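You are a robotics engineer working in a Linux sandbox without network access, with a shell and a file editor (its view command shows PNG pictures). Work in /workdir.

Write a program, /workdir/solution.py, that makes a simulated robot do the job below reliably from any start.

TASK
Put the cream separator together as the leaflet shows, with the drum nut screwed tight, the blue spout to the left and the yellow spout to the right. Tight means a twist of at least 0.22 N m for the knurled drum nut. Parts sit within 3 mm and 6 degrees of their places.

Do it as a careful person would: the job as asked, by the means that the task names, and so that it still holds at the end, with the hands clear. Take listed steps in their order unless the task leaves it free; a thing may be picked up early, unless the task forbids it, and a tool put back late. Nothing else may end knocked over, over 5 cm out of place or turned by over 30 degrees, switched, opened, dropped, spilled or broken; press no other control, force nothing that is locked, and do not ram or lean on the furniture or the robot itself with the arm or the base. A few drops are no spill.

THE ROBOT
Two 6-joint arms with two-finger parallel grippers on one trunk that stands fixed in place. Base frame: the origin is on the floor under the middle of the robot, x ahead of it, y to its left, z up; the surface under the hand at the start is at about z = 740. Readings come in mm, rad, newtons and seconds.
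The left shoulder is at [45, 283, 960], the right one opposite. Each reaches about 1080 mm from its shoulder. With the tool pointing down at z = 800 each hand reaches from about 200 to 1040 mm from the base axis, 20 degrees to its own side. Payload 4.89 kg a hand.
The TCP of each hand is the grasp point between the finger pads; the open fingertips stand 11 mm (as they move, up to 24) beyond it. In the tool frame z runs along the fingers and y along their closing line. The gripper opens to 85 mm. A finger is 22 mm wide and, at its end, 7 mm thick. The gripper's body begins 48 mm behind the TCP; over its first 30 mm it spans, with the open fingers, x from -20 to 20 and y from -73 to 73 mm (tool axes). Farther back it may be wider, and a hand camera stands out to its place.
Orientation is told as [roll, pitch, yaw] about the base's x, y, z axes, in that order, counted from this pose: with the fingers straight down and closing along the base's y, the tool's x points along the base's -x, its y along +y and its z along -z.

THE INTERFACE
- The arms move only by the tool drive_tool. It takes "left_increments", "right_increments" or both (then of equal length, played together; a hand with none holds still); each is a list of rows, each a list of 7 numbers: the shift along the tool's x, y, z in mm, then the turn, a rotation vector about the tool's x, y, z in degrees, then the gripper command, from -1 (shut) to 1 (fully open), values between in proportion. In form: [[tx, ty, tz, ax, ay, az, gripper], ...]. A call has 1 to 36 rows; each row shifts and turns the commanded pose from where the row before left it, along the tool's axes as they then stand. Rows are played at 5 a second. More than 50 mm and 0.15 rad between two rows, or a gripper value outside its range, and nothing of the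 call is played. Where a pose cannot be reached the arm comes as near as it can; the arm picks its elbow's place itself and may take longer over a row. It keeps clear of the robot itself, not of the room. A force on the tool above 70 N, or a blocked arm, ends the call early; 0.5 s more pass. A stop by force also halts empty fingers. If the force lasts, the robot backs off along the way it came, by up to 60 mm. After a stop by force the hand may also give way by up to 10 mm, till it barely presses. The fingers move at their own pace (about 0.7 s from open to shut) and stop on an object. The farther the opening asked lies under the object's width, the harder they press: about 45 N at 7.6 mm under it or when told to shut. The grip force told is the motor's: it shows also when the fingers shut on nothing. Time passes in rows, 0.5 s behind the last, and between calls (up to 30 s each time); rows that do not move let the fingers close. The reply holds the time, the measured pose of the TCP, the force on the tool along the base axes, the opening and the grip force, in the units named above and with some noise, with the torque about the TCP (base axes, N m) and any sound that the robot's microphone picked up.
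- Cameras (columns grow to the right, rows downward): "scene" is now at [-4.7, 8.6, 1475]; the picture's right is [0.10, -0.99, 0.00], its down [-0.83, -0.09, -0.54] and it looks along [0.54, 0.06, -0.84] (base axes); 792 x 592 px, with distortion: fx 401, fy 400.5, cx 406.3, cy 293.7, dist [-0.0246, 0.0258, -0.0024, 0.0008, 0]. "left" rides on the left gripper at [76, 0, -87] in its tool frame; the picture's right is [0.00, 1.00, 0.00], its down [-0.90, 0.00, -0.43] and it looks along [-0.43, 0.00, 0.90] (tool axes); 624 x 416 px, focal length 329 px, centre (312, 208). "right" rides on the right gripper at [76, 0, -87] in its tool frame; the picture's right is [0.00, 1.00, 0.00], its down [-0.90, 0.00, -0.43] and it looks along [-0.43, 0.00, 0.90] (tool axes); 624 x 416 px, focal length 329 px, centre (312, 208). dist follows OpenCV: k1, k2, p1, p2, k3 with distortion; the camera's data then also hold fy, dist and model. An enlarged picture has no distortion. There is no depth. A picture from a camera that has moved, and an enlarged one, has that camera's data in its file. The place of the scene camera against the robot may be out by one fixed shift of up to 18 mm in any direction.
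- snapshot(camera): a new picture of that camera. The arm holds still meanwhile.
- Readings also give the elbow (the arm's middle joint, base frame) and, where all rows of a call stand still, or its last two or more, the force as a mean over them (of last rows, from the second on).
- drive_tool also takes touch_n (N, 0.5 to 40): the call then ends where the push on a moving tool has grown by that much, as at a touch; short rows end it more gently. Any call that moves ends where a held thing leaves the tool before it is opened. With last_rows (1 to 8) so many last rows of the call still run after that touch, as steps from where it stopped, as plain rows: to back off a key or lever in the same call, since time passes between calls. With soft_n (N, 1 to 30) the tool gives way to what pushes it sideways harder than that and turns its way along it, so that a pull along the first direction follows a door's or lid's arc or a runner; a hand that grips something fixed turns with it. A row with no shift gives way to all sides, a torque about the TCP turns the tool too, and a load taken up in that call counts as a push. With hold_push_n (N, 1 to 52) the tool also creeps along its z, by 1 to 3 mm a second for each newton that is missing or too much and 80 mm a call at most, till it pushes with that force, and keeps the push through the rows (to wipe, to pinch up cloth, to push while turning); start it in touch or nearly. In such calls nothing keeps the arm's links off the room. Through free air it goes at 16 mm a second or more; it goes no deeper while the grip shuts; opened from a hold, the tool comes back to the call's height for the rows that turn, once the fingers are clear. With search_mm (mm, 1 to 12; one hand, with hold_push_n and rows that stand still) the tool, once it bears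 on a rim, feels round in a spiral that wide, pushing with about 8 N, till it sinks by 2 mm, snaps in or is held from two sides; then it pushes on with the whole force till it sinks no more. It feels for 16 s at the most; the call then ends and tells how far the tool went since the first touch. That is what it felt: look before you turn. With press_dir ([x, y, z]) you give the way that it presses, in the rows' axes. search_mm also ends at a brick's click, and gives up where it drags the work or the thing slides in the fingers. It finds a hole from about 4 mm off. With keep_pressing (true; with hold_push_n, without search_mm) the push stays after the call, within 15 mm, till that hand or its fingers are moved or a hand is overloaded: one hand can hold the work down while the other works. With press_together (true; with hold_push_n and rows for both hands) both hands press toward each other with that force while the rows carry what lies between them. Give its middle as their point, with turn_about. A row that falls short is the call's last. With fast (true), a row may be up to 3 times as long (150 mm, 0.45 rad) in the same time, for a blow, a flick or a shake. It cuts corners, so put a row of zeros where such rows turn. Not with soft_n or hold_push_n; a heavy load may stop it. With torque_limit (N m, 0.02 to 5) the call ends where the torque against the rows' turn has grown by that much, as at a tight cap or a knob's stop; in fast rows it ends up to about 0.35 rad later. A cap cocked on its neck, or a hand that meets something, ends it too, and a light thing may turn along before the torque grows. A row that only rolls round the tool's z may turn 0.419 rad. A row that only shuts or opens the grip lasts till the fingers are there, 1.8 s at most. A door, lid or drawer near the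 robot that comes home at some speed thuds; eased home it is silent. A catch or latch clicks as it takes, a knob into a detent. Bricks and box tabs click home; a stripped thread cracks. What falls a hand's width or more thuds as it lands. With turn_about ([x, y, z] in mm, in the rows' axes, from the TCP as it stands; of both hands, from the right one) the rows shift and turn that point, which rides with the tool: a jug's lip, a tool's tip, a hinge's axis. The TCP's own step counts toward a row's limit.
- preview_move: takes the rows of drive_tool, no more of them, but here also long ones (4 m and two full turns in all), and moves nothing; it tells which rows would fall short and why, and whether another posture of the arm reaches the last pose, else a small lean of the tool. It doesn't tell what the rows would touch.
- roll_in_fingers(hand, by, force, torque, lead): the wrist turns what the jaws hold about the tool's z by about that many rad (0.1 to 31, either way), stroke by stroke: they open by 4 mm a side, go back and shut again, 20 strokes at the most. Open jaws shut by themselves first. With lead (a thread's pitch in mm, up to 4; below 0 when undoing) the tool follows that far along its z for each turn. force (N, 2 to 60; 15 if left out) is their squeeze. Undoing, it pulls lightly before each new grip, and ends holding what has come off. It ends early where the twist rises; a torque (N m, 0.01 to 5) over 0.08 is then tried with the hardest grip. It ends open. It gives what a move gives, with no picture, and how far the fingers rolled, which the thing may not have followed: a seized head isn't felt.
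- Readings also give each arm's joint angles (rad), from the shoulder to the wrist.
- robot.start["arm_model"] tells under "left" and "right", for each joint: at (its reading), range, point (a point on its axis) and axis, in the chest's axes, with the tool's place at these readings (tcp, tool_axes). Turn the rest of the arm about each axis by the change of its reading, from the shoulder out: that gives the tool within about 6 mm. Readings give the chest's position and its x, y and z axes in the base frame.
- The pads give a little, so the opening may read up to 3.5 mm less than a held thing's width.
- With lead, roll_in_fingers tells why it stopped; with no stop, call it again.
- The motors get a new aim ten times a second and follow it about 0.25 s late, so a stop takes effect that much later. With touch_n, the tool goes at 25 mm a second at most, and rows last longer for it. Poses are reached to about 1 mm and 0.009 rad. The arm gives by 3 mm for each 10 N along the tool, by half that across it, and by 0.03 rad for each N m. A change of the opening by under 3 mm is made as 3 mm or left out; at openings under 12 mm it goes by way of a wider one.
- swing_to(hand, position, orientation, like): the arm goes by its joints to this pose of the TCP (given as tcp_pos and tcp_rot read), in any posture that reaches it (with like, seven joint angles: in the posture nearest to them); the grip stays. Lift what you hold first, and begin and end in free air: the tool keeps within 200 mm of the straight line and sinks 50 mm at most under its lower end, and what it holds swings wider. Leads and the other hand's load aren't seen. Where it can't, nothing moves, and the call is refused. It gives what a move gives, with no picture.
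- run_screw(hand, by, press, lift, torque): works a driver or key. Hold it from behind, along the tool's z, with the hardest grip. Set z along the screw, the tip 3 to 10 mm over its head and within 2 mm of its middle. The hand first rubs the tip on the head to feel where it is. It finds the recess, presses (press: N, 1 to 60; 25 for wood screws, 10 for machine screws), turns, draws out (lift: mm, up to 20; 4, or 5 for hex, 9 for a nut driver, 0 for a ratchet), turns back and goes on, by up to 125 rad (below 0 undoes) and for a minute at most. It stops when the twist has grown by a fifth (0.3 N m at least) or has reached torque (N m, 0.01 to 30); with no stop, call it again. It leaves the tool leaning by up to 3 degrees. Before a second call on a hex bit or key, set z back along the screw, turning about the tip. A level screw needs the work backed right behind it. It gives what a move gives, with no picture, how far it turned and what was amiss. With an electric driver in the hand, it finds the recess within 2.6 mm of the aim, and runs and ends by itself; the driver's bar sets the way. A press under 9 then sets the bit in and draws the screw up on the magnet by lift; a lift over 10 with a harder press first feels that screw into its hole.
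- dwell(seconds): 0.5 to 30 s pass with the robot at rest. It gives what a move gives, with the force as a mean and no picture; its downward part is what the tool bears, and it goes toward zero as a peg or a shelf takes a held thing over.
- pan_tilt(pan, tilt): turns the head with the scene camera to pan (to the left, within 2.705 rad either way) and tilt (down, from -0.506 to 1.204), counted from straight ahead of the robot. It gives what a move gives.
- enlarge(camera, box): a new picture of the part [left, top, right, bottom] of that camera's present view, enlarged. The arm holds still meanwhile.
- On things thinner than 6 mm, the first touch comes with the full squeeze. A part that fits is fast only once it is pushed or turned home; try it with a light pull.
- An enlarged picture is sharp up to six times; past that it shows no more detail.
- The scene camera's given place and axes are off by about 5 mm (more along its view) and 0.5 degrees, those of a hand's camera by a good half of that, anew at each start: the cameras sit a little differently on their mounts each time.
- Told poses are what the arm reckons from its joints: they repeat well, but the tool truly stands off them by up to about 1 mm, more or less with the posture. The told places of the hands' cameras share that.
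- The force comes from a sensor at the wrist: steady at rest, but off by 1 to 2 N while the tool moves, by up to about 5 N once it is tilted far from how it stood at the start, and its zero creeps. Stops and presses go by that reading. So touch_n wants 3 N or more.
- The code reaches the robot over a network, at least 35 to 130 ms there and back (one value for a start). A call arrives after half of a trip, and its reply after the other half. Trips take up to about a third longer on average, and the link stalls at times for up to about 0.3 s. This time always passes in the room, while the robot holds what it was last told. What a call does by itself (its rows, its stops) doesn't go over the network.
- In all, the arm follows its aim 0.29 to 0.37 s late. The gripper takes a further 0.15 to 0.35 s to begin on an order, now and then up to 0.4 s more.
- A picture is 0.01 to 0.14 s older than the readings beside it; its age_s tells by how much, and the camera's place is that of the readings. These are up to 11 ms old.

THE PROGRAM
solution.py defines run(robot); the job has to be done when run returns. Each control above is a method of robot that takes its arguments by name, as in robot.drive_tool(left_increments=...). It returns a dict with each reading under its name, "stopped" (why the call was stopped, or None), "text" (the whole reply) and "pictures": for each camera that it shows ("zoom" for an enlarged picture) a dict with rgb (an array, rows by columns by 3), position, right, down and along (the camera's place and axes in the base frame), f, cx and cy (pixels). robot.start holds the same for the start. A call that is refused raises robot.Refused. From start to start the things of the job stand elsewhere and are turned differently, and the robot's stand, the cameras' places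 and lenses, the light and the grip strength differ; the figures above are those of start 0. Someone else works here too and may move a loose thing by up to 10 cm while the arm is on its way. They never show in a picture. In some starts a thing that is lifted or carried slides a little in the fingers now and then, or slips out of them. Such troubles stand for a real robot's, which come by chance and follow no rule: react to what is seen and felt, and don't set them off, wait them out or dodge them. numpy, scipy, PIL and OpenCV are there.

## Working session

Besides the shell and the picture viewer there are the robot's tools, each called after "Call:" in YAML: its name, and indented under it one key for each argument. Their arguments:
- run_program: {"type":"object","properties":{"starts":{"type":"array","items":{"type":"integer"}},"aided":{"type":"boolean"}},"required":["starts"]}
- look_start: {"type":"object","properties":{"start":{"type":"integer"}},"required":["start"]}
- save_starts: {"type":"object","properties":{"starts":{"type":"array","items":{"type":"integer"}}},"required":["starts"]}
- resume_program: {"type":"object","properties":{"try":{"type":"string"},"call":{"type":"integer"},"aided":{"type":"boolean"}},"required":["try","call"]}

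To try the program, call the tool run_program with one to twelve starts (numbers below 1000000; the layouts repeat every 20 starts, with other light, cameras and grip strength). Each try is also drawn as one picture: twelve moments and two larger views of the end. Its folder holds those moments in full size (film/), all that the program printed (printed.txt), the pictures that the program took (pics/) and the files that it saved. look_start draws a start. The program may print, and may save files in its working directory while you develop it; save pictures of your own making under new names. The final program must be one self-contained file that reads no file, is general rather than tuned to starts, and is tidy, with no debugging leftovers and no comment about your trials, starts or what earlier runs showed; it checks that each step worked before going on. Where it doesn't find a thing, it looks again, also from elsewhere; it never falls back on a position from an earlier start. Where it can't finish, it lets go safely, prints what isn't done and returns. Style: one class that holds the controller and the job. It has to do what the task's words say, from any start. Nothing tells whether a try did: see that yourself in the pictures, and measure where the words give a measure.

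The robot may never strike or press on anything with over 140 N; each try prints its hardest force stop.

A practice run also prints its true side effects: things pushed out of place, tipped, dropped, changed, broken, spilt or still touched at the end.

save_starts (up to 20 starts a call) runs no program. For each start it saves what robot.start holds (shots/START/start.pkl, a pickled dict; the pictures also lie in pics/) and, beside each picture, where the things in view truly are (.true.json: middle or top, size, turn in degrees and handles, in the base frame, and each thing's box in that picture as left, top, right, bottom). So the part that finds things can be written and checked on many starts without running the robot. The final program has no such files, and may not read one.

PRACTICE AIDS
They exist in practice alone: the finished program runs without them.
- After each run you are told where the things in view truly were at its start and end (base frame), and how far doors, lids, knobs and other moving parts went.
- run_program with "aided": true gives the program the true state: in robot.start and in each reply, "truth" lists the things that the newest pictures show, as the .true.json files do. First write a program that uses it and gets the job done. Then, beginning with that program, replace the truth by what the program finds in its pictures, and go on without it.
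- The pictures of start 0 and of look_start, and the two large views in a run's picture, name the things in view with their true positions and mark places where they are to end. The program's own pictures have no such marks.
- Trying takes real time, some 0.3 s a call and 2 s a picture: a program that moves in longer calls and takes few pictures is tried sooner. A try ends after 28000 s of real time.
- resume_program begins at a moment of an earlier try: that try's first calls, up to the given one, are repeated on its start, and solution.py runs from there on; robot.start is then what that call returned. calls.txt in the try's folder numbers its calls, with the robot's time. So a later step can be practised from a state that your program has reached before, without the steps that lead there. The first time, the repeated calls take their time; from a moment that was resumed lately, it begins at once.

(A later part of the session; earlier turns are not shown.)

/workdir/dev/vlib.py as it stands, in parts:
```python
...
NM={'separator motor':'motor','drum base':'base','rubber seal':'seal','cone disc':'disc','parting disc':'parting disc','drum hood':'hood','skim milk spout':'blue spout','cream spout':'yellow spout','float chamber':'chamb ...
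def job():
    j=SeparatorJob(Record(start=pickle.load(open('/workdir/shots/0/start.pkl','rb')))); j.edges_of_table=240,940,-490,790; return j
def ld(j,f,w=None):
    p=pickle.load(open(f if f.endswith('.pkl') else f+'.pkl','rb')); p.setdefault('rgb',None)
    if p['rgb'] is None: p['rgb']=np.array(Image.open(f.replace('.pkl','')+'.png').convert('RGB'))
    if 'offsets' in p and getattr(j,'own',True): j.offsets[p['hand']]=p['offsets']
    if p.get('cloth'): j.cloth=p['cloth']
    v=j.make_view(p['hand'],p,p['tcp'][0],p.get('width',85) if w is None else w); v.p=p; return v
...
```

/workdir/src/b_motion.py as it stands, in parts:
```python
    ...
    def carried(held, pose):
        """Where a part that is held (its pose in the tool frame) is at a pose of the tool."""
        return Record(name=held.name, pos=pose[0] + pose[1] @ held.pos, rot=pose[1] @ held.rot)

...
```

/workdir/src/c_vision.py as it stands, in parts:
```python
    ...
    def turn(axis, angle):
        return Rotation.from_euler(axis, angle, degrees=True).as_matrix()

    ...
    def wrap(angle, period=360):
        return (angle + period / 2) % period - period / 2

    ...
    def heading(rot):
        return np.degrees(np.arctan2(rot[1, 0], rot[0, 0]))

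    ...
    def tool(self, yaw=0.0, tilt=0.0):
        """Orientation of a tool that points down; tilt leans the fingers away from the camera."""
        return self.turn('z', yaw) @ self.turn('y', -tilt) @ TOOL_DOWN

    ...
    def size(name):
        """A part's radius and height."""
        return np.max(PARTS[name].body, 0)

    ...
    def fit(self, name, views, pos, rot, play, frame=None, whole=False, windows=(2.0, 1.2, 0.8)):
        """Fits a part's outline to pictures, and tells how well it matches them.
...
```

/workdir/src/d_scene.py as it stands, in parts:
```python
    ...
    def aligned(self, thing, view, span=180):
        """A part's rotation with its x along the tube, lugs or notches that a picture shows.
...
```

Call:
run_program:
  starts: [20,22,25,28,31,33,35,37,39]
  aided: true

```text
start 20: the program ran to its end; ended at 1074 s after 755 calls; force stops 0; side effects: none; picture: runs/035_start20/film.png
truly, at the start (base frame, mm): separator motor middle [470.0, 100.0, 792.0], turned -90.0 degrees; drum base middle [295.0, -92.0, 799.0], turned -84.0 degrees; rubber seal middle [273.0, 176.0, 759.0], turned -95.0 degrees; cone disc middle [456.0, -133.0, 753.0], turned -81.0 degrees; cone disc middle [608.0, -107.0, 753.0], turned 73.0 degrees; cone disc middle [472.0, -225.0, 753.0], turned -77.0 degrees; cone disc middle [559.0, -359.0, 753.0], turned -50.0 degrees; cone disc middle [611.0, 94.0, 753.0], turned 35.0 degrees; cone disc middle [612.0, -256.0, 753.0], turned 150.0 degrees; parting disc middle [516.0, -473.0, 755.0], turned -49.0 degrees; drum hood middle [443.0, -322.0, 786.0], turned -89.0 degrees; skim milk spout middle [310.0, 429.0, 777.0], turned 93.0 degrees; cream spout middle [299.0, -271.0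, 763.0], turned -87.0 degrees; float chamber middle [584.0, 266.0, 771.0], turned -5.0 degrees; float middle [427.0, 423.0, 752.0], turned -173.0 degrees; milk bowl middle [596.0, 506.0, 781.0], turned 113.0 degrees
truly, at the end (base frame, mm): separator motor middle [470.0, 100.0, 792.0], turned -90.0 degrees; drum base middle [295.0, -92.0, 799.0], turned -84.0 degrees; rubber seal middle [273.0, 176.0, 759.0], turned -95.0 degrees; cone disc middle [456.0, -133.0, 753.0], turned -81.0 degrees; cone disc middle [608.0, -107.0, 753.0], turned 73.0 degrees; cone disc middle [472.0, -225.0, 753.0], turned -77.0 degrees; cone disc middle [559.0, -359.0, 753.0], turned -50.0 degrees; cone disc middle [611.0, 94.0, 753.0], turned 35.0 degrees; cone disc middle [612.0, -256.0, 753.0], turned 150.0 degrees; parting disc middle [516.0, -473.0, 755.0], turned -49.0 degrees; drum hood middle [443.0, -322.0, 786.0], turned -89.0 degrees; skim milk spout middle [471.0, 129.0, 875.0], turned 90.0 degrees; cream spout middle [299.0, -271.0, 763.0], turned -87.0 degrees; float chamber middle [584.0, 266.0, 771.0], turned -5.0 degrees; float middle [427.0, 423.0, 752.0], turned -173.0 degrees; milk bowl middle [596.0, 506.0, 781.0], turned 113.0 degrees

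start 22: the program ran to its end; ended at 1106 s after 806 calls; force stops 0; side effects: none; picture: runs/035_start22/film.png
truly, at the start (base frame, mm): separator motor middle [557.0, 90.0, 792.0], turned 177.0 degrees; drum base middle [340.0, -84.0, 799.0], turned -91.0 degrees; rubber seal middle [301.0, 125.0, 759.0], turned -92.0 degrees; cone disc middle [451.0, -63.0, 753.0], turned -83.0 degrees; cone disc middle [447.0, -149.0, 753.0], turned -78.0 degrees; cone disc middle [452.0, -239.0, 753.0], turned -84.0 degrees; cone disc middle [561.0, -52.0, 753.0], turned -90.0 degrees; cone disc middle [597.0, -137.0, 753.0], turned -89.0 degrees; cone disc middle [549.0, -226.0, 753.0], turned -91.0 degrees; parting disc middle [588.0, -325.0, 755.0], turned -100.0 degrees; drum hood middle [421.0, -418.0, 786.0], turned -78.0 degrees; skim milk spout middle [329.0, 410.0, 777.0], turned 94.0 degrees; cream spout middle [321.0, -248.0, 763.0], turned -88.0 degrees; float chamber middle [538.0, 306.0, 771.0], turned -107.0 degrees; float middle [397.0, 156.0, 752.0], turned -44.0 degrees; milk bowl middle [520.0, 528.0, 781.0], turned 9.0 degrees
truly, at the end (base frame, mm): separator motor middle [549.0, 93.0, 792.0], turned -90.0 degrees; drum base middle [340.0, -84.0, 799.0], turned -91.0 degrees; rubber seal middle [301.0, 125.0, 759.0], turned -92.0 degrees; cone disc middle [451.0, -63.0, 753.0], turned -83.0 degrees; cone disc middle [447.0, -149.0, 753.0], turned -78.0 degrees; cone disc middle [452.0, -239.0, 753.0], turned -84.0 degrees; cone disc middle [561.0, -52.0, 753.0], turned -90.0 degrees; cone disc middle [597.0, -137.0, 753.0], turned -89.0 degrees; cone disc middle [549.0, -226.0, 753.0], turned -91.0 degrees; parting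 disc middle [588.0, -325.0, 755.0], turned -100.0 degrees; drum hood middle [421.0, -418.0, 786.0], turned -78.0 degrees; skim milk spout middle [549.0, 123.0, 875.0], turned 90.0 degrees; cream spout middle [321.0, -248.0, 763.0], turned -88.0 degrees; float chamber middle [538.0, 306.0, 771.0], turned -107.0 degrees; float middle [397.0, 156.0, 752.0], turned -44.0 degrees; milk bowl middle [520.0, 528.0, 781.0], turned 9.0 degrees
32 h44 the blue spout does not go onto its seat

start 25: the program ran to its end; ended at 977 s after 748 calls; force stops 0; side effects: none; picture: runs/035_start25/film.png
truly, at the start (base frame, mm): separator motor middle [520.0, 150.0, 792.0], turned -90.0 degrees; drum base middle [368.0, -38.0, 799.0], turned -90.0 degrees; rubber seal middle [332.0, 220.0, 759.0], turned -95.0 degrees; cone disc middle [471.0, 5.0, 753.0], turned -85.0 degrees; cone disc middle [550.0, -17.0, 753.0], turned -95.0 degrees; cone disc middle [501.0, -164.0, 753.0], turned -87.0 degrees; cone disc middle [669.0, 109.0, 753.0], turned -98.0 degrees; cone disc middle [664.0, 8.0, 753.0], turned -98.0 degrees; cone disc middle [622.0, -120.0, 753.0], turned -25.0 degrees; parting disc middle [436.0, -373.0, 755.0], turned 139.0 degrees; drum hood middle [607.0, -349.0, 786.0], turned -91.0 degrees; skim milk spout middle [373.0, 514.0, 777.0], turned 82.0 degrees; cream spout middle [383.0, -204.0, 763.0], turned -92.0 degrees; float chamber middle [533.0, 371.0, 771.0], turned -89.0 degrees; float middle [691.0, 214.0, 752.0], turned -46.0 degrees; milk bowl middle [625.0, 568.0, 781.0], turned 91.0 degrees
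truly, at the end (base frame, mm): separator motor middle [518.0, 148.0, 792.0], turned -88.0 degrees; drum base middle [368.0, -38.0, 799.0], turned -90.0 degrees; rubber seal middle [332.0, 220.0, 759.0], turned -95.0 degrees; cone disc middle [471.0, 5.0, 753.0], turned -85.0 degrees; cone disc middle [550.0, -17.0, 753.0], turned -95.0 degrees; cone disc middle [501.0, -164.0, 753.0], turned -87.0 degrees; cone disc middle [669.0, 109.0, 753.0], turned -98.0 degrees; cone disc middle [664.0, 8.0, 753.0], turned -98.0 degrees; cone disc middle [622.0, -120.0, 753.0], turned -25.0 degrees; parting disc middle [436.0, -373.0, 755.0], turned 139.0 degrees; drum hood middle [607.0, -349.0, 786.0], turned -91.0 degrees; skim milk spout middle [541.0, 167.0, 878.0], turned 40.0 degrees; cream spout middle [383.0, -204.0, 763.0], turned -92.0 degrees; float chamber middle [533.0, 371.0, 771.0], turned -89.0 degrees; float middle [691.0, 214.0, 752.0], turned -46.0 degrees; milk bowl middle [625.0, 568.0, 781.0], turned 91.0 degrees

start 28: the program ran to its end; ended at 1072 s after 777 calls; force stops 0; side effects: none; picture: runs/035_start28/film.png
truly, at the start (base frame, mm): separator motor middle [509.0, -9.0, 792.0], turned 88.0 degrees; drum base middle [341.0, -187.0, 799.0], turned 88.0 degrees; rubber seal middle [341.0, 99.0, 759.0], turned -87.0 degrees; cone disc middle [500.0, -161.0, 753.0], turned -68.0 degrees; cone disc middle [694.0, -69.0, 753.0], turned -121.0 degrees; cone disc middle [618.0, -540.0, 753.0], turned 111.0 degrees; cone disc middle [607.0, -136.0, 753.0], turned -86.0 degrees; cone disc middle [511.0, -430.0, 753.0], turned 173.0 degrees; cone disc middle [619.0, -347.0, 753.0], turned -112.0 degrees; parting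 disc middle [625.0, -225.0, 755.0], turned -66.0 degrees; drum hood middle [471.0, -282.0, 786.0], turned -151.0 degrees; skim milk spout middle [426.0, 377.0, 777.0], turned -67.0 degrees; cream spout middle [377.0, -457.0, 763.0], turned -104.0 degrees; float chamber middle [522.0, 162.0, 771.0], turned -97.0 degrees; float middle [642.0, 214.0, 752.0], turned 0.0 degrees; milk bowl middle [687.0, 368.0, 781.0], turned 90.0 degrees
truly, at the end (base frame, mm): separator motor middle [508.0, 3.0, 792.0], turned -89.0 degrees; drum base middle [341.0, -187.0, 799.0], turned 88.0 degrees; rubber seal middle [341.0, 99.0, 759.0], turned -87.0 degrees; cone disc middle [500.0, -161.0, 753.0], turned -68.0 degrees; cone disc middle [694.0, -69.0, 753.0], turned -121.0 degrees; cone disc middle [618.0, -540.0, 753.0], turned 111.0 degrees; cone disc middle [607.0, -136.0, 753.0], turned -86.0 degrees; cone disc middle [511.0, -430.0, 753.0], turned 173.0 degrees; cone disc middle [619.0, -347.0, 753.0], turned -112.0 degrees; parting disc middle [625.0, -225.0, 755.0], turned -66.0 degrees; drum hood middle [471.0, -282.0, 786.0], turned -151.0 degrees; skim milk spout middle [508.0, 33.0, 875.0], turned 91.0 degrees; cream spout middle [377.0, -457.0, 763.0], turned -104.0 degrees; float chamber middle [522.0, 162.0, 771.0], turned -97.0 degrees; float middle [642.0, 214.0, 752.0], turned 0.0 degrees; milk bowl middle [687.0, 368.0, 781.0], turned 90.0 degrees

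start 31: the program ran to its end; ended at 1131 s after 762 calls; force stops 0; side effects: none; picture: runs/035_start31/film.png
truly, at the start (base frame, mm): separator motor middle [452.0, 115.0, 792.0], turned 175.0 degrees; drum base middle [336.0, -54.0, 799.0], turned -93.0 degrees; rubber seal middle [293.0, 132.0, 759.0], turned -88.0 degrees; cone disc middle [486.0, -23.0, 753.0], turned -82.0 degrees; cone disc middle [458.0, -102.0, 753.0], turned 96.0 degrees; cone disc middle [455.0, -180.0, 753.0], turned -90.0 degrees; cone disc middle [608.0, 79.0, 753.0], turned -141.0 degrees; cone disc middle [588.0, -54.0, 753.0], turned -153.0 degrees; cone disc middle [624.0, -166.0, 753.0], turned -85.0 degrees; parting disc middle [548.0, -308.0, 755.0], turned 36.0 degrees; drum hood middle [445.0, -267.0, 786.0], turned -86.0 degrees; skim milk spout middle [409.0, 531.0, 777.0], turned 105.0 degrees; cream spout middle [306.0, -220.0, 763.0], turned -96.0 degrees; float chamber middle [489.0, 291.0, 771.0], turned -92.0 degrees; float middle [366.0, 315.0, 752.0], turned -91.0 degrees; milk bowl middle [630.0, 526.0, 781.0], turned -160.0 degrees
truly, at the end (base frame, mm): separator motor middle [451.0, 108.0, 792.0], turned -93.0 degrees; drum base middle [336.0, -54.0, 799.0], turned -93.0 degrees; rubber seal middle [293.0, 132.0, 759.0], turned -88.0 degrees; cone disc middle [486.0, -23.0, 753.0], turned -82.0 degrees; cone disc middle [458.0, -102.0, 753.0], turned 96.0 degrees; cone disc middle [455.0, -180.0, 753.0], turned -90.0 degrees; cone disc middle [608.0, 79.0, 753.0], turned -141.0 degrees; cone disc middle [588.0, -54.0, 753.0], turned -153.0 degrees; cone disc middle [624.0, -166.0, 753.0], turned -85.0 degrees; parting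 disc middle [548.0, -308.0, 755.0], turned 36.0 degrees; drum hood middle [445.0, -267.0, 786.0], turned -86.0 degrees; skim milk spout middle [450.0, 138.0, 875.0], turned 92.0 degrees; cream spout middle [306.0, -220.0, 763.0], turned -96.0 degrees; float chamber middle [489.0, 291.0, 771.0], turned -92.0 degrees; float middle [366.0, 315.0, 752.0], turned -91.0 degrees; milk bowl middle [630.0, 526.0, 781.0], turned -160.0 degrees

start 33: the program ran to its end; ended at 1100 s after 779 calls; force stops 0; side effects: none; picture: runs/035_start33/film.png
truly, at the start (base frame, mm): separator motor middle [453.0, 145.0, 792.0], turned -92.0 degrees; drum base middle [284.0, -30.0, 799.0], turned -85.0 degrees; rubber seal middle [305.0, 223.0, 759.0], turned -92.0 degrees; cone disc middle [395.0, -11.0, 753.0], turned -100.0 degrees; cone disc middle [609.0, -64.0, 753.0], turned 88.0 degrees; cone disc middle [435.0, -205.0, 753.0], turned -123.0 degrees; cone disc middle [640.0, 199.0, 753.0], turned -167.0 degrees; cone disc middle [600.0, -152.0, 753.0], turned -19.0 degrees; cone disc middle [476.0, 14.0, 753.0], turned 84.0 degrees; parting disc middle [602.0, -336.0, 755.0], turned -40.0 degrees; drum hood middle [435.0, -358.0, 786.0], turned -70.0 degrees; skim milk spout middle [309.0, 450.0, 777.0], turned 93.0 degrees; cream spout middle [301.0, -246.0, 763.0], turned -89.0 degrees; float chamber middle [483.0, 321.0, 771.0], turned -73.0 degrees; float middle [621.0, 378.0, 752.0], turned -94.0 degrees; milk bowl middle [550.0, 612.0, 781.0], turned -47.0 degrees
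truly, at the end (base frame, mm): separator motor middle [446.0, 147.0, 792.0], turned -85.0 degrees; drum base middle [284.0, -30.0, 799.0], turned -85.0 degrees; rubber seal middle [305.0, 223.0, 759.0], turned -92.0 degrees; cone disc middle [395.0, -11.0, 753.0], turned -100.0 degrees; cone disc middle [609.0, -64.0, 753.0], turned 88.0 degrees; cone disc middle [435.0, -205.0, 753.0], turned -123.0 degrees; cone disc middle [640.0, 199.0, 753.0], turned -167.0 degrees; cone disc middle [600.0, -152.0, 753.0], turned -19.0 degrees; cone disc middle [476.0, 14.0, 753.0], turned 84.0 degrees; parting disc middle [602.0, -336.0, 755.0], turned -40.0 degrees; drum hood middle [435.0, -358.0, 786.0], turned -70.0 degrees; skim milk spout middle [446.0, 176.0, 875.0], turned 90.0 degrees; cream spout middle [301.0, -246.0, 763.0], turned -89.0 degrees; float chamber middle [483.0, 321.0, 771.0], turned -73.0 degrees; float middle [621.0, 378.0, 752.0], turned -94.0 degrees; milk bowl middle [550.0, 612.0, 781.0], turned -47.0 degrees

start 35: the program ran to its end; ended at 1077 s after 751 calls; force stops 0; side effects: none; picture: runs/035_start35/film.png
truly, at the start (base frame, mm): separator motor middle [470.0, 100.0, 792.0], turned -90.0 degrees; drum base middle [304.0, -73.0, 799.0], turned 31.0 degrees; rubber seal middle [291.0, 169.0, 759.0], turned -104.0 degrees; cone disc middle [478.0, -49.0, 753.0], turned -129.0 degrees; cone disc middle [461.0, -153.0, 753.0], turned -86.0 degrees; cone disc middle [467.0, -235.0, 753.0], turned -89.0 degrees; cone disc middle [655.0, 66.0, 753.0], turned 169.0 degrees; cone disc middle [607.0, -52.0, 753.0], turned 180.0 degrees; cone disc middle [407.0, -453.0, 753.0], turned -98.0 degrees; parting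 disc middle [596.0, -177.0, 755.0], turned -33.0 degrees; drum hood middle [449.0, -320.0, 786.0], turned -92.0 degrees; skim milk spout middle [291.0, 451.0, 777.0], turned -100.0 degrees; cream spout middle [307.0, -292.0, 763.0], turned -85.0 degrees; float chamber middle [569.0, 288.0, 771.0], turned 177.0 degrees; float middle [404.0, 230.0, 752.0], turned 106.0 degrees; milk bowl middle [542.0, 512.0, 781.0], turned -70.0 degrees
truly, at the end (base frame, mm): separator motor middle [467.0, 103.0, 792.0], turned -90.0 degrees; drum base middle [304.0, -73.0, 799.0], turned 31.0 degrees; rubber seal middle [291.0, 169.0, 759.0], turned -104.0 degrees; cone disc middle [478.0, -49.0, 753.0], turned -129.0 degrees; cone disc middle [461.0, -153.0, 753.0], turned -86.0 degrees; cone disc middle [467.0, -235.0, 753.0], turned -89.0 degrees; cone disc middle [655.0, 66.0, 753.0], turned 169.0 degrees; cone disc middle [607.0, -52.0, 753.0], turned 180.0 degrees; cone disc middle [407.0, -453.0, 753.0], turned -98.0 degrees; parting disc middle [596.0, -177.0, 755.0], turned -33.0 degrees; drum hood middle [449.0, -320.0, 786.0], turned -92.0 degrees; skim milk spout middle [468.0, 132.0, 875.0], turned 90.0 degrees; cream spout middle [307.0, -292.0, 763.0], turned -85.0 degrees; float chamber middle [569.0, 288.0, 771.0], turned 177.0 degrees; float middle [404.0, 230.0, 752.0], turned 106.0 degrees; milk bowl middle [542.0, 512.0, 781.0], turned -70.0 degrees

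start 37: the program ran to its end; ended at 599 s after 418 calls; force stops 0; side effects: none; picture: runs/035_start37/film.png
truly, at the start (base frame, mm): separator motor middle [525.0, 153.0, 792.0], turned -91.0 degrees; drum base middle [426.0, -37.0, 799.0], turned -63.0 degrees; rubber seal middle [343.0, 156.0, 759.0], turned -94.0 degrees; cone disc middle [609.0, -105.0, 753.0], turned -80.0 degrees; cone disc middle [626.0, -212.0, 753.0], turned -32.0 degrees; cone disc middle [579.0, -363.0, 753.0], turned 88.0 degrees; cone disc middle [557.0, 6.0, 753.0], turned -52.0 degrees; cone disc middle [698.0, 187.0, 753.0], turned -12.0 degrees; cone disc middle [486.0, -190.0, 753.0], turned 97.0 degrees; parting disc middle [464.0, -380.0, 755.0], turned -5.0 degrees; drum hood middle [492.0, -280.0, 786.0], turned -90.0 degrees; skim milk spout middle [421.0, 424.0, 777.0], turned 175.0 degrees; cream spout middle [358.0, -227.0, 763.0], turned -85.0 degrees; float chamber middle [628.0, 323.0, 771.0], turned -93.0 degrees; float middle [481.0, 305.0, 752.0], turned -164.0 degrees; milk bowl middle [643.0, 526.0, 781.0], turned -10.0 degrees
truly, at the end (base frame, mm): separator motor middle [528.0, 155.0, 792.0], turned -92.0 degrees; drum base middle [426.0, -37.0, 799.0], turned -63.0 degrees; rubber seal middle [343.0, 156.0, 759.0], turned -94.0 degrees; cone disc middle [609.0, -105.0, 753.0], turned -80.0 degrees; cone disc middle [626.0, -212.0, 753.0], turned -32.0 degrees; cone disc middle [579.0, -363.0, 753.0], turned 88.0 degrees; cone disc middle [557.0, 6.0, 753.0], turned -52.0 degrees; cone disc middle [698.0, 187.0, 753.0], turned -12.0 degrees; cone disc middle [486.0, -190.0, 753.0], turned 97.0 degrees; parting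 disc middle [464.0, -380.0, 755.0], turned -5.0 degrees; drum hood middle [492.0, -280.0, 786.0], turned -90.0 degrees; skim milk spout middle [525.0, 177.0, 868.0], turned 99.0 degrees; cream spout middle [358.0, -227.0, 763.0], turned -85.0 degrees; float chamber middle [628.0, 323.0, 771.0], turned -93.0 degrees; float middle [481.0, 305.0, 752.0], turned -164.0 degrees; milk bowl middle [643.0, 526.0, 781.0], turned -10.0 degrees
17 lost

start 39: the program ran to its end; ended at 1024 s after 751 calls; force stops 0; side effects: none; picture: runs/035_start39/film.png
truly, at the start (base frame, mm): separator motor middle [470.0, 150.0, 792.0], turned -90.0 degrees; drum base middle [300.0, -34.0, 799.0], turned 93.0 degrees; rubber seal middle [279.0, 159.0, 759.0], turned -96.0 degrees; cone disc middle [645.0, 190.0, 753.0], turned 170.0 degrees; cone disc middle [481.0, -143.0, 753.0], turned 162.0 degrees; cone disc middle [458.0, -17.0, 753.0], turned -161.0 degrees; cone disc middle [599.0, -44.0, 753.0], turned -6.0 degrees; cone disc middle [587.0, -146.0, 753.0], turned -173.0 degrees; cone disc middle [575.0, -239.0, 753.0], turned 55.0 degrees; parting disc middle [529.0, -393.0, 755.0], turned -15.0 degrees; drum hood middle [465.0, -246.0, 786.0], turned -113.0 degrees; skim milk spout middle [308.0, 526.0, 777.0], turned -77.0 degrees; cream spout middle [329.0, -265.0, 763.0], turned -86.0 degrees; float chamber middle [502.0, 360.0, 771.0], turned -96.0 degrees; float middle [656.0, 328.0, 752.0], turned 0.0 degrees; milk bowl middle [549.0, 563.0, 781.0], turned 169.0 degrees
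truly, at the end (base frame, mm): separator motor middle [470.0, 148.0, 792.0], turned -90.0 degrees; drum base middle [300.0, -34.0, 799.0], turned 93.0 degrees; rubber seal middle [279.0, 159.0, 759.0], turned -96.0 degrees; cone disc middle [645.0, 190.0, 753.0], turned 170.0 degrees; cone disc middle [481.0, -143.0, 753.0], turned 162.0 degrees; cone disc middle [458.0, -17.0, 753.0], turned -161.0 degrees; cone disc middle [599.0, -44.0, 753.0], turned -6.0 degrees; cone disc middle [587.0, -146.0, 753.0], turned -173.0 degrees; cone disc middle [575.0, -239.0, 753.0], turned 55.0 degrees; parting disc middle [529.0, -393.0, 755.0], turned -15.0 degrees; drum hood middle [465.0, -246.0, 786.0], turned -113.0 degrees; skim milk spout middle [470.0, 177.0, 875.0], turned 90.0 degrees; cream spout middle [329.0, -265.0, 763.0], turned -86.0 degrees; float chamber middle [502.0, 360.0, 771.0], turned -96.0 degrees; float middle [656.0, 328.0, 752.0], turned 0.0 degrees; milk bowl middle [549.0, 563.0, 781.0], turned 169.0 degrees
```

```bash
cd /workdir; cat > dev/t45.py <<'E'
"""release experiment digest"""
import json,glob,sys,numpy as np,collections
R=[]
for d in sorted(glob.glob(f'runs/{sys.argv[1]}_*')):
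    for l in open(d+'/exp.jsonl'): R.append(dict(json.loads(l),run=d[5:]))
G=collections.defaultdict(list)
for r in R:
    d=np.array(r['d']); r['n']=np.linalg.norm(d[:2]); r['dh']=(r['b'][3]-r['a'][3]+180)%360-180
    r['dm']=np.linalg.norm(np.subtract(r['mb'][:2],r['ma'][:2])) if r['ma'] and r['mb'] else 0
    G[r['key']].append(r)
for k,v in G.items():
    n=np.array([r['n'] for r in v]); dl=np.array([r['b'][4] for r in v]); al=np.array([r['a'][4] for r in v]); dh=np.abs([r['dh'] for r in v])
    print(k.ljust(10),len(v),'shift med %.2f p90 %.2f max %.1f'%(np.median(n),np.percentile(n,90),n.max()),'| lean before>1.1:',(al>1.1).sum(),'after>1.1:',(dl>1.1).sum(),'after>3:',(dl>3).sum(),'| dh>2:',(dh>2).sum(),'| motor moved:',sum(r['dm']>0 for r in v),'gf %.0f w %.1f'%(np.mean([r['gf'] for r in v]),np.mean([r['w'] for r in v])))
print()
for r in R:
    if r['n']>2 or r['b'][4]>3 or r['dm']>1.1 or abs(r['dh'])>3: print(r['run'],r['k'],r['key'].ljust(9),'d',np.round(r['d'],1),'dh %.1f lean %.1f>%.1f'%(r['dh'],r['a'][4],r['b'][4]),'dm %.1f'%r['dm'],'w',r['w'],'yaw %.0f'%r['yaw'],'side',r['side'],'off',np.round(np.subtract(r['a'][:2],r['ma'][:2]),1) if r['ma'] else '','z %.1f'%r['a'][2])
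E
python3 dev/t45.py 035
```

```text
h39 lift   54 shift med 0.23 p90 0.45 max 0.6 | lean before>1.1: 3 after>1.1: 2 after>3: 0 | dh>2: 1 | motor moved: 0 gf 28 w 4.0
h39 eased  51 shift med 0.23 p90 0.80 max 6.7 | lean before>1.1: 1 after>1.1: 4 after>3: 4 | dh>2: 2 | motor moved: 3 gf 28 w 4.0
h44        51 shift med 0.17 p90 0.30 max 1.2 | lean before>1.1: 1 after>1.1: 0 after>3: 0 | dh>2: 2 | motor moved: 0 gf 28 w 3.7
h39 soft   53 shift med 0.16 p90 0.50 max 2.2 | lean before>1.1: 3 after>1.1: 5 after>3: 1 | dh>2: 3 | motor moved: 0 gf 29 w 4.0
h35        53 shift med 0.33 p90 1.11 max 5.3 | lean before>1.1: 2 after>1.1: 4 after>3: 1 | dh>2: 1 | motor moved: 1 gf 29 w 4.4
h39        43 shift med 0.19 p90 0.36 max 9.1 | lean before>1.1: 1 after>1.1: 4 after>3: 2 | dh>2: 1 | motor moved: 3 gf 28 w 4.0

035_start20 9 h39 soft  d [ 0.1 -0.  -0. ] dh -4.9 lean 0.0>0.0 dm 0.0 w 3.9 yaw 47 side 1 off [-0.5  0.9] z 837.1
035_start20 33 h39 soft  d [ 0.   0.2 -0. ] dh -4.7 lean 0.0>0.0 dm 0.0 w 4.5 yaw 53 side 1 off [-0.6  0.4] z 837.0
035_start22 24 h39       d [ 4.  -3.8 -2.3] dh 0.1 lean 0.0>4.6 dm 1.4 w 3.6 yaw 11 side -1 off [0.6 0.3] z 837.1
035_start25 14 h44       d [-0.1  0.4 -0.1] dh 6.2 lean 0.0>0.0 dm 0.0 w 4.0 yaw 50 side 1 off [-0.1  0.5] z 837.4
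035_start28 11 h35       d [-0.1 -0.3  0.7] dh 3.3 lean 0.0>0.0 dm 0.0 w 4.3 yaw 60 side 1 off [-1.7  0.1] z 838.1
035_start31 7 h39 eased d [-4.7  0.9 -2.3] dh -0.0 lean 0.0>5.8 dm 1.0 w 4.3 yaw 73 side 1 off [-0.4  0.3] z 836.9
035_start31 25 h39 eased d [-2.9  0.5 -2.1] dh 0.0 lean 0.0>4.2 dm 1.0 w 3.6 yaw 64 side 1 off [-0.8 -0.2] z 837.2
035_start31 27 h39 soft  d [2.2 0.4 3.9] dh -0.1 lean 0.0>3.8 dm 0.0 w 4.3 yaw -15 side -1 off [-1.  -0.5] z 837.0
035_start31 31 h39 eased d [-4.7  0.4 -2.1] dh -0.7 lean 0.0>4.9 dm 0.0 w 4.0 yaw -66 side 1 off [-0.3 -0.3] z 837.1
035_start33 1 h39 eased d [-0.3  6.6 -2.7] dh 0.1 lean 0.0>7.4 dm 0.0 w 4.0 yaw -6 side -1 off [-0.5 -0.8] z 837.1
035_start33 6 h39       d [ 8.8 -2.1 -3. ] dh 0.3 lean 0.0>8.9 dm 1.4 w 4.0 yaw 22 side -1 off [ 0.1 -0.3] z 837.0
035_start33 8 h44       d [ 0.1  0.2 -0.1] dh -4.8 lean 0.0>0.0 dm 0.0 w 4.0 yaw 48 side 1 off [-0.8 -0.5] z 837.5
035_start33 23 h35       d [ 0.2 -0.3 -0.2] dh -0.2 lean 2.7>3.1 dm 0.0 w 4.3 yaw -59 side 1 off [-0.7 -2.1] z 839.0
035_start33 25 h39 eased d [2.3 2.5 0.1] dh -0.0 lean 0.2>0.0 dm 5.1 w 4.0 yaw 29 side 1 off [-0.7 -0.8] z 837.5
035_start35 4 h39 lift  d [ 0.  -0.1  1.6] dh -5.8 lean 0.0>0.0 dm 0.0 w 3.9 yaw 49 side 1 off [0.3 0.1] z 839.0
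035_start35 12 h39       d [-0.5  1.5 -0.1] dh 0.0 lean 0.1>0.0 dm 2.2 w 4.5 yaw 71 side 1 off [ 0.1 -0.5] z 837.4
035_start37 11 h35       d [-5.2  0.5 -2.3] dh 0.0 lean 0.0>2.6 dm 0.0 w 4.3 yaw 13 side -1 off [-3.3  0.5] z 836.9
```

```bash
cd /workdir; python3 - <<'E'
import json,glob,numpy as np
for d in sorted(glob.glob('runs/035_*')):
    for l in open(d+'/exp.jsonl'):
        r=json.loads(l)
        if r['tb'] and (abs(r['tb'][3]-90)>3.5 or abs(r['b'][3]-r['a'][3])>3): print(d[9:],r['k'],r['key'],'est',round(r['a'][3],1),round(r['b'][3],1),'true',r['ta'][3:],r['tb'][3:],'yaw',round(r['yaw']),r['side'])
E
tail -32 runs/035_start25/log.txt | grep -v "grip \[" | cut -c1-200;  tail -14 runs/035_start37/log.txt | cut -c1-200
```

```text
start20 9 h39 soft est 89.9 85.1 true [90.0, 0] [90.0, 0] yaw 47 1
start20 33 h39 soft est 89.7 85.0 true [90.0, 0] [90.0, 0] yaw 53 1
start22 33 h39 soft est 89.4 89.7 true [95.0, 0] [95.0, 0] yaw 12 -1
start25 14 h44 est 89.9 96.1 true [90.0, 0] [90.0, 0] yaw 50 1
start25 35 h35 est 89.8 89.8 true [40.0, 2] [40.0, 2] yaw -26 -1
start28 11 h35 est 90.6 93.8 true [90.0, 1] [90.0, 0] yaw 60 1
start31 27 h39 soft est 89.6 89.5 true [90.0, 0] [76.0, 9] yaw -15 -1
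start33 1 h39 eased est 89.2 89.3 true [90.0, 0] [116.0, 10] yaw -6 -1
start33 8 h44 est 89.3 84.5 true [89.0, 0] [89.0, 0] yaw 48 1
start35 4 h39 lift est 90.2 84.4 true [90.0, 0] [90.0, 0] yaw 49 1
start37 17 h35 est 89.9 90.0 true [99.0, 20] [99.0, 20] yaw -76 1
[903s c690]   inspect [blue spout, 0] -> <blue spout [519.3 151.6 838.4] h89.5 l0.0 m1.06> | true-est [ 0.5 -0.6 -0.4] yaw90.0 tilt0 v216_inspect_blue-spout 
[903s c691]   plan_seating [<blue spout [519.3 151.6 838.4] h89.5 l0.0 m1.06>] -> <way yaw18 lean0 hold t0 w4 usual out0> left 
[906s c693]   locate  -> <blue spout [519.4 151.1 838.4] h89.6 l0.1 m1.08> | true-est [ 0.3 -0.  -0.5] yaw90.0 tilt0 v217_locate_blue-spout 
[911s c695]   feel free at [538.6  91.8 902.1] vs goal [0.3 0.4 0.4] F[-0.2, -0.1, 0.4] w17.3
[911s c696]   gauge m1.02 d_in_tool [-0.2 -0.1  1. ] [-0. -0.  0.] | true-est [ 0.2 -0.   0.5] yaw90.0 tilt0 v218_gauge_blue-spout
[915s c700]   gauge m1.01 d_in_tool [-0.4 -2.2  3.1] [1.7 0.1 0.5] | true-est [ 0.3 -0.5  0.8] yaw90.0 tilt2 v219_gauge_blue-spout
[920s c702]   feel touch at [539.7  91.2 902.1] vs goal [ 0.4 -0.4  6.1] F[-0.2, -0.5, 0.8] w4.5
[927s c709]   inspect [blue spout, 0] -> <blue spout [520.  150.8 838.4] h90.3 l0.0 m1.08> | true-est [ 0.1 -0.8 -0.4] yaw90.0 tilt0 v222_inspect_blue-spout 
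[927s c710]   plan_seating [<blue spout [520.  150.8 838.4] h90.3 l0.0 m1.08>] -> <way yaw2 lean0 hold t0 w4 usual out0> left 
[930s c712]   locate  -> <blue spout [519.8 150.4 838.4] h90.2 l0.1 m1.08> | true-est [ 0.2 -0.3 -0.5] yaw90.0 tilt0 v223_locate_blue-spout 
[935s c714]   feel free at [522.3  87.9 902. ] vs goal [0.3 0.1 0.3] F[-0.1, -0.2, 0.4] w16.8
[935s c715]   gauge m0.99 d_in_tool [ 0.  -0.2  0.9] [ 0. -0.  0.] | true-est [ 0.2 -0.2  0.4] yaw90.0 tilt0 v224_gauge_blue-spout
[940s c719]   gauge m1.02 d_in_tool [-0.5 -2.2  2.9] [1.5 0.1 0.5] | true-est [ 0.2 -0.1  0.9] yaw90.0 tilt2 v225_gauge_blue-spout
[944s c721]   feel touch at [521.6  88.8 902. ] vs goal [-0.2  0.3  6.1] F[0.5, -0.7, 0.7] w4.5
[952s c729]   inspect [blue spout, 0] -> <blue spout [519.5 151.3 838.4] h90.2 l0.1 m1.06> | true-est [-0.4 -0.2 -0.4] yaw90.0 tilt0 v228_inspect_blue-spout 
[952s c730]   plan_seating [<blue spout [519.5 151.3 838.4] h90.2 l0.1 m1.06>] -> <way yaw-26 lean0 hold t0 w4 usual out0> left 
[955s c732]   locate  -> <blue spout [519.1 151.  838.4] h90.0 l0.1 m1.08> | true-est [-0.2  0.1 -0.4] yaw90.0 tilt0 v229_locate_blue-spout 
[960s c734]   feel free at [491.3  94.4 897.9] vs goal [-0.  -0.6  0.2] F[-0.3, -1.0, 1.9] w16.8
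[960s c735]   gauge m0.95 d_in_tool [-0.3  0.8  1.2] [-0. -0.  0.] | true-est [ 0.2 -0.5  0.8] yaw90.0 tilt0 v230_gauge_blue-spout
[965s c739]   gauge m1.02 d_in_tool [-5.4 -2.8  8.3] [ 2.5 -6.4  0.3] | true-est [ 22.1 -10.6   3.1] yaw40.0 tilt7 v231_gauge_blue-spout
[970s c741]   feel touch at [493.   92.5 904.3] vs goal [-1.1 -1.4  8. ] F[-1.0, -0.8, 0.3] w4.0
[977s c748]   inspect [blue spout, 0] -> <blue spout [519.3 150.  840.3] h40.1 l2.2 m1.01> | true-est [ 0.4 -0.6 -0.3] yaw40.0 tilt2 v234_inspect_blue-spout NOTSEATED 
[977s c748] end
[563s c394]   grip [left, 14] -> 13.90  
[564s c396]   grip [left, 14] -> 13.90  
[569s c399]   inspect [blue spout, 0] -> <blue spout [528.7 153.3 838.3] h90.1 l0.1 m1.02> | true-est [ 0.4  0.6 -0.2] yaw90.0 tilt0 v126_inspect_blue-spout 
[569s c400]   plan_seating [<blue spout [528.7 153.3 838.3] h90.1 l0.1 m1.02>] -> <way yaw-68 lean0 hold t0 w4 usual out0> left 
[573s c402]   locate  -> <blue spout [528.9 153.4 838.3] h90.1 l0.2 m1.06> | true-est [ 0.1  0.5 -0.2] yaw90.0 tilt0 v127_locate_blue-spout 
[578s c404]   feel free at [587.5 176.6 897.7] vs goal [ 0.5 -0.2  0.2] F[0.2, -0.2, 2.5] w16.8
[578s c405]   gauge m1.00 d_in_tool [ 0.4 -0.3  1. ] [-0. -0. -0.] | true-est [-0.5 -0.7  0.8] yaw90.0 tilt0 v128_gauge_blue-spout
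[580s c406]   grip [left, 0] -> 4.90  
[583s c409]   gauge m0.37 d_in_tool [0.8 1.4 9.8] [-1.7  1.5 -7.6] | true-est [-2.8 -5.9 -8. ] yaw106.0 tilt18 v129_gauge_blue-spout
[589s c411]   feel touch at [589.2 170.  906.1] vs goal [-0.7  0.3  7.3] F[-0.4, -0.3, 0.9] w3.5
[591s c413]   grip [left, 14] -> 13.90  
[593s c415]   grip [left, 14] -> 13.90  
[599s c418]   inspect [blue spout, 0] -> None  v132_inspect_blue-spout NOTSEATED 
[599s c418] end
```

```bash
cd /workdir; cat dev/vlib.py | head -60; cat dev/t42.py; python3 - <<'E'
import json,glob,numpy as np,collections
G=collections.defaultdict(list)
for d in sorted(glob.glob('runs/035_*')):
    for l in open(d+'/exp.jsonl'):
        r=json.loads(l); G[r['key']].append((r['droop'],r['a'][5],r['a'][4],abs(r['tb'][3]-90)))
for k,v in G.items(): print(k,np.median(v,0).round(2),np.percentile(v,95,axis=0).round(2))
E
grep -n -B14 "does not go" runs/035_start22/log.txt | cut -c1-180 | head -30
```

```text
import pickle,numpy as np,cv2,time,glob,json,sys,os
from PIL import Image
np.set_printoptions(suppress=True,precision=2,linewidth=170)
exec(''.join(open(f).read()+'\n' for f in sorted(glob.glob('/workdir/src/*.py'))))
NM={'separator motor':'motor','drum base':'base','rubber seal':'seal','cone disc':'disc','parting disc':'parting disc','drum hood':'hood','skim milk spout':'blue spout','cream spout':'yellow spout','float chamber':'chamber','float':'float','milk bowl':'bowl','milk stopper':'stopper','knurled drum nut':'nut'}
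def job():
    j=SeparatorJob(Record(start=pickle.load(open('/workdir/shots/0/start.pkl','rb')))); j.edges_of_table=240,940,-490,790; return j
def ld(j,f,w=None):
    p=pickle.load(open(f if f.endswith('.pkl') else f+'.pkl','rb')); p.setdefault('rgb',None)
    if p['rgb'] is None: p['rgb']=np.array(Image.open(f.replace('.pkl','')+'.png').convert('RGB'))
    if 'offsets' in p and getattr(j,'own',True): j.offsets[p['hand']]=p['offsets']
    if p.get('cloth'): j.cloth=p['cloth']
    v=j.make_view(p['hand'],p,p['tcp'][0],p.get('width',85) if w is None else w); v.p=p; return v
def truth(V):
    out=[]
    for v in V:
        for t in v.p['truth'] or []:
            if t['name'] in NM:
                c=np.array(t['centre'][:2],float)
                if 'spout' in t['name']: a=np.radians(t['yaw']); c-=29*np.array([np.cos(a),np.sin(a)])
                if not any(np.linalg.norm(c-o[1])<5 and o[0]==NM[t['name']] for o in out): out.append((NM[t['name']],c,t))
    return out
def draw(j,v,things,out=None,k=1,whole=False):
    im=np.nan_to_num(v.image,nan=120).astype(np.uint8); im=(im*.5+v.p['rgb']*.5).astype(np.uint8) if hasattr(v,'p') else im
    im=cv2.resize(im,None,fx=k,fy=k,interpolation=cv2.INTER_CUBIC)
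    for t in things:
        P,_,ok=j.outline(t.name,(v.origin-t.pos)@t.rot,whole); ok[:,::2]=False
        for u in j.project(v,t.pos+P[ok]@t.rot.T)*k:
            if 0<=u[0]<im.shape[1] and 0<=u[1]<im.shape[0]: im[int(u[1]),int(u[0])]=(255,0,255)
    if out: Image.fromarray(im).save(out)
    return im
def sheet(ims,cols=3,out='/workdir/t.png'):
    ims=list(ims); h=max(i.shape[0] for i in ims); w=max(i.shape[1] for i in ims)
    ims=[np.pad(i,((0,h-i.shape[0]),(0,w-i.shape[1]),(0,0))) for i in ims]
    while len(ims)%cols: ims.append(ims[0]*0)
    Image.fromarray(np.vstack([np.hstack(ims[i:i+cols]) for i in range(0,len(ims),cols)])).save(out)
def surveyed(run,first=0):
    """job with calibrated survey views of a run"""
    j=job(); fs=sorted(glob.glob(f'/workdir/runs/{run}/v*.pkl'))
    V=[ld(j,f) for f in [f for f in fs if 'survey' in f][first:][:8]]
    for f in fs[::-1]:
        p=pickle.load(open(f,'rb'))
        if not j.offsets[p['hand']].any(): j.offsets[p['hand']]=p['offsets']
    for v in V: j.mount(v,j.offsets[v.hand])
    j.cloth={h:j.table_colour([v for v in V if v.hand==h]) for h in SIDE}
    return j,V
exec(open('/workdir/dev/vlib.py').read())
import collections
R=collections.defaultdict(list)
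for f in sorted(sum((glob.glob(f'/workdir/runs/{r}*/v*_gauge_*.pkl') for r in sys.argv[1:]),[])):
    j=job(); v=ld(j,f); p=v.p
    if not p['load']: continue
    held=Record(**p['load']); name=held.name; j.hand=p['hand']; j.hold=j.usual_holds(name)[0]; j.look_at=lambda *a:v
    firm = (1, 0.6, 1, 0, 0, 0) if not j.hold.side else (1.5, 1, 1.5, 2.5, 2.5, 2); slid=np.add(firm,(2,0,3,1,4,0))
    a=j.gauge(held,firm,slid,slid); b=j.gauge(held,firm,slid,slid+(0,0,5,0,0,0),slid)
    R[name].append(b.match)
    if np.linalg.norm(a.pos-b.pos)>.3 or b.match<.6 or np.linalg.norm(b.pos-held.pos)>3.5 and 'spout' not in name: print(f[14:],f'{a.match:.2f} {a.pos-held.pos} -> {b.match:.2f} {b.pos-held.pos} rot',np.degrees(Rotation.from_matrix(b.rot@held.rot.T).as_rotvec()).round(1))
print({k:(round(min(o),2),round(np.median(o),2)) for k,o in R.items()})
h39 lift [1.95 1.04 0.   0.  ] [3.25 1.07 1.31 1.  ]
h39 eased [1.85 1.03 0.   0.  ] [3.25 1.07 0.16 1.  ]
h44 [1.78 1.04 0.   0.  ] [4.65 1.07 0.06 1.  ]
h39 soft [1.86 1.03 0.   0.  ] [3.49 1.07 1.31 1.  ]
h35 [2.12 1.02 0.   0.  ] [4.89 1.06 0.82 3.  ]
h39 [1.88 1.03 0.   0.  ] [3.44 1.08 0.22 1.  ]
```

```bash
cd /workdir; cat > dev/t46.py <<'E'
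"""spout heading error of aligned() in gauge pictures vs truth"""
exec(open('/workdir/dev/vlib.py').read())
from multiprocessing import Pool
def one(f):
    j=job(); v=ld(j,f); p=v.p; name='blue spout' if 'blue' in f else 'yellow spout'
    t=[t for t in p['truth'] if NM.get(t['name'])==name]
    if not t or t[0]['tilt']>3: return
    t=t[0]; a=np.radians(t['yaw']); pos=np.array(t['centre'],float)-[29*np.cos(a),29*np.sin(a),j.size(name)[1]/2]
    rot=j.turn('z',t['yaw'])
    if p['load']: 
        c=j.carried(Record(**p['load']),v.tool); rot=j.turn('z',t['yaw']-j.heading(c.rot))@c.rot
    s=j.fit(name,[v],pos,rot,(1.5,1.5,1.5,1.5,1.5,0))
    if s.match<.6: return
    r=j.aligned(s,v,15)
    tube=v.tool[1].T@rot[:,0]; side=np.sign(((v.tool[0]-pos)@v.tool[1])[1])
    return f,name,side,np.degrees(np.arctan2(tube[1],tube[0])),None if r is None else j.wrap(j.heading(r)-t['yaw']),p['width']
fs=sorted(sum((glob.glob(f'/workdir/runs/{r}*/v*_gauge_*spout.pkl') for r in sys.argv[1:]),[]))
R=[r for r in Pool(8).map(one,fs) if r]
pickle.dump(R,open('/tmp/t46.pkl','wb'))
for side in(1,-1):
  for b in range(-180,180,20):
    e=[r[4] for r in R if r[2]==side and b<=r[3]<b+20]
    if e:
        x=np.array([q for q in e if q is not None]); print(side,b,len(e),'none',len(e)-len(x),*(['mean %.1f max %.1f n>2: %d'%(x.mean(),abs(x).max(),(abs(x)>2).sum())] if len(x) else []))
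for r in R:
    if r[4] is not None and abs(r[4])>2.5: print(r[0][14:],r[2],round(r[3]),round(r[4],1),r[5])
E
nproc; time python3 dev/t46.py 035 034 029 028
```

```text
2
1 -180 4 none 4
1 -160 4 none 4
1 -140 5 none 5
1 -100 67 none 67
1 -80 2 none 2
1 -60 3 none 3
1 0 9 none 0 mean 0.1 max 1.0 n>2: 0
1 20 83 none 0 mean 0.0 max 1.0 n>2: 0
1 40 75 none 0 mean -0.2 max 1.0 n>2: 0
1 60 4 none 0 mean -0.2 max 0.7 n>2: 0
1 100 5 none 5
1 120 80 none 62 mean -1.3 max 5.5 n>2: 7
1 140 72 none 62 mean -0.9 max 4.6 n>2: 4
1 160 18 none 18
-1 -40 6 none 0 mean 0.1 max 1.0 n>2: 0
-1 60 68 none 68
-1 80 124 none 124
-1 100 80 none 77 mean -1.9 max 3.1 n>2: 2
-1 120 1 none 1
035_start20/v220_gauge_blue-spout.pkl 1.0 143 -4.6 16.8
035_start22/v083_gauge_blue-spout.pkl -1.0 100 -3.1 3.6
035_start25/v104_gauge_blue-spout.pkl 1.0 139 5.5 16.8
035_start25/v128_gauge_blue-spout.pkl 1.0 145 3.1 16.8
035_start28/v094_gauge_blue-spout.pkl 1.0 148 3.9 16.8
035_start33/v076_gauge_blue-spout.pkl 1.0 140 -3.3 17.1
035_start37/v034_gauge_blue-spout.pkl -1.0 115 -2.6 3.5
real	0m31.370s
user	0m58.186s
sys	0m1.239s
```

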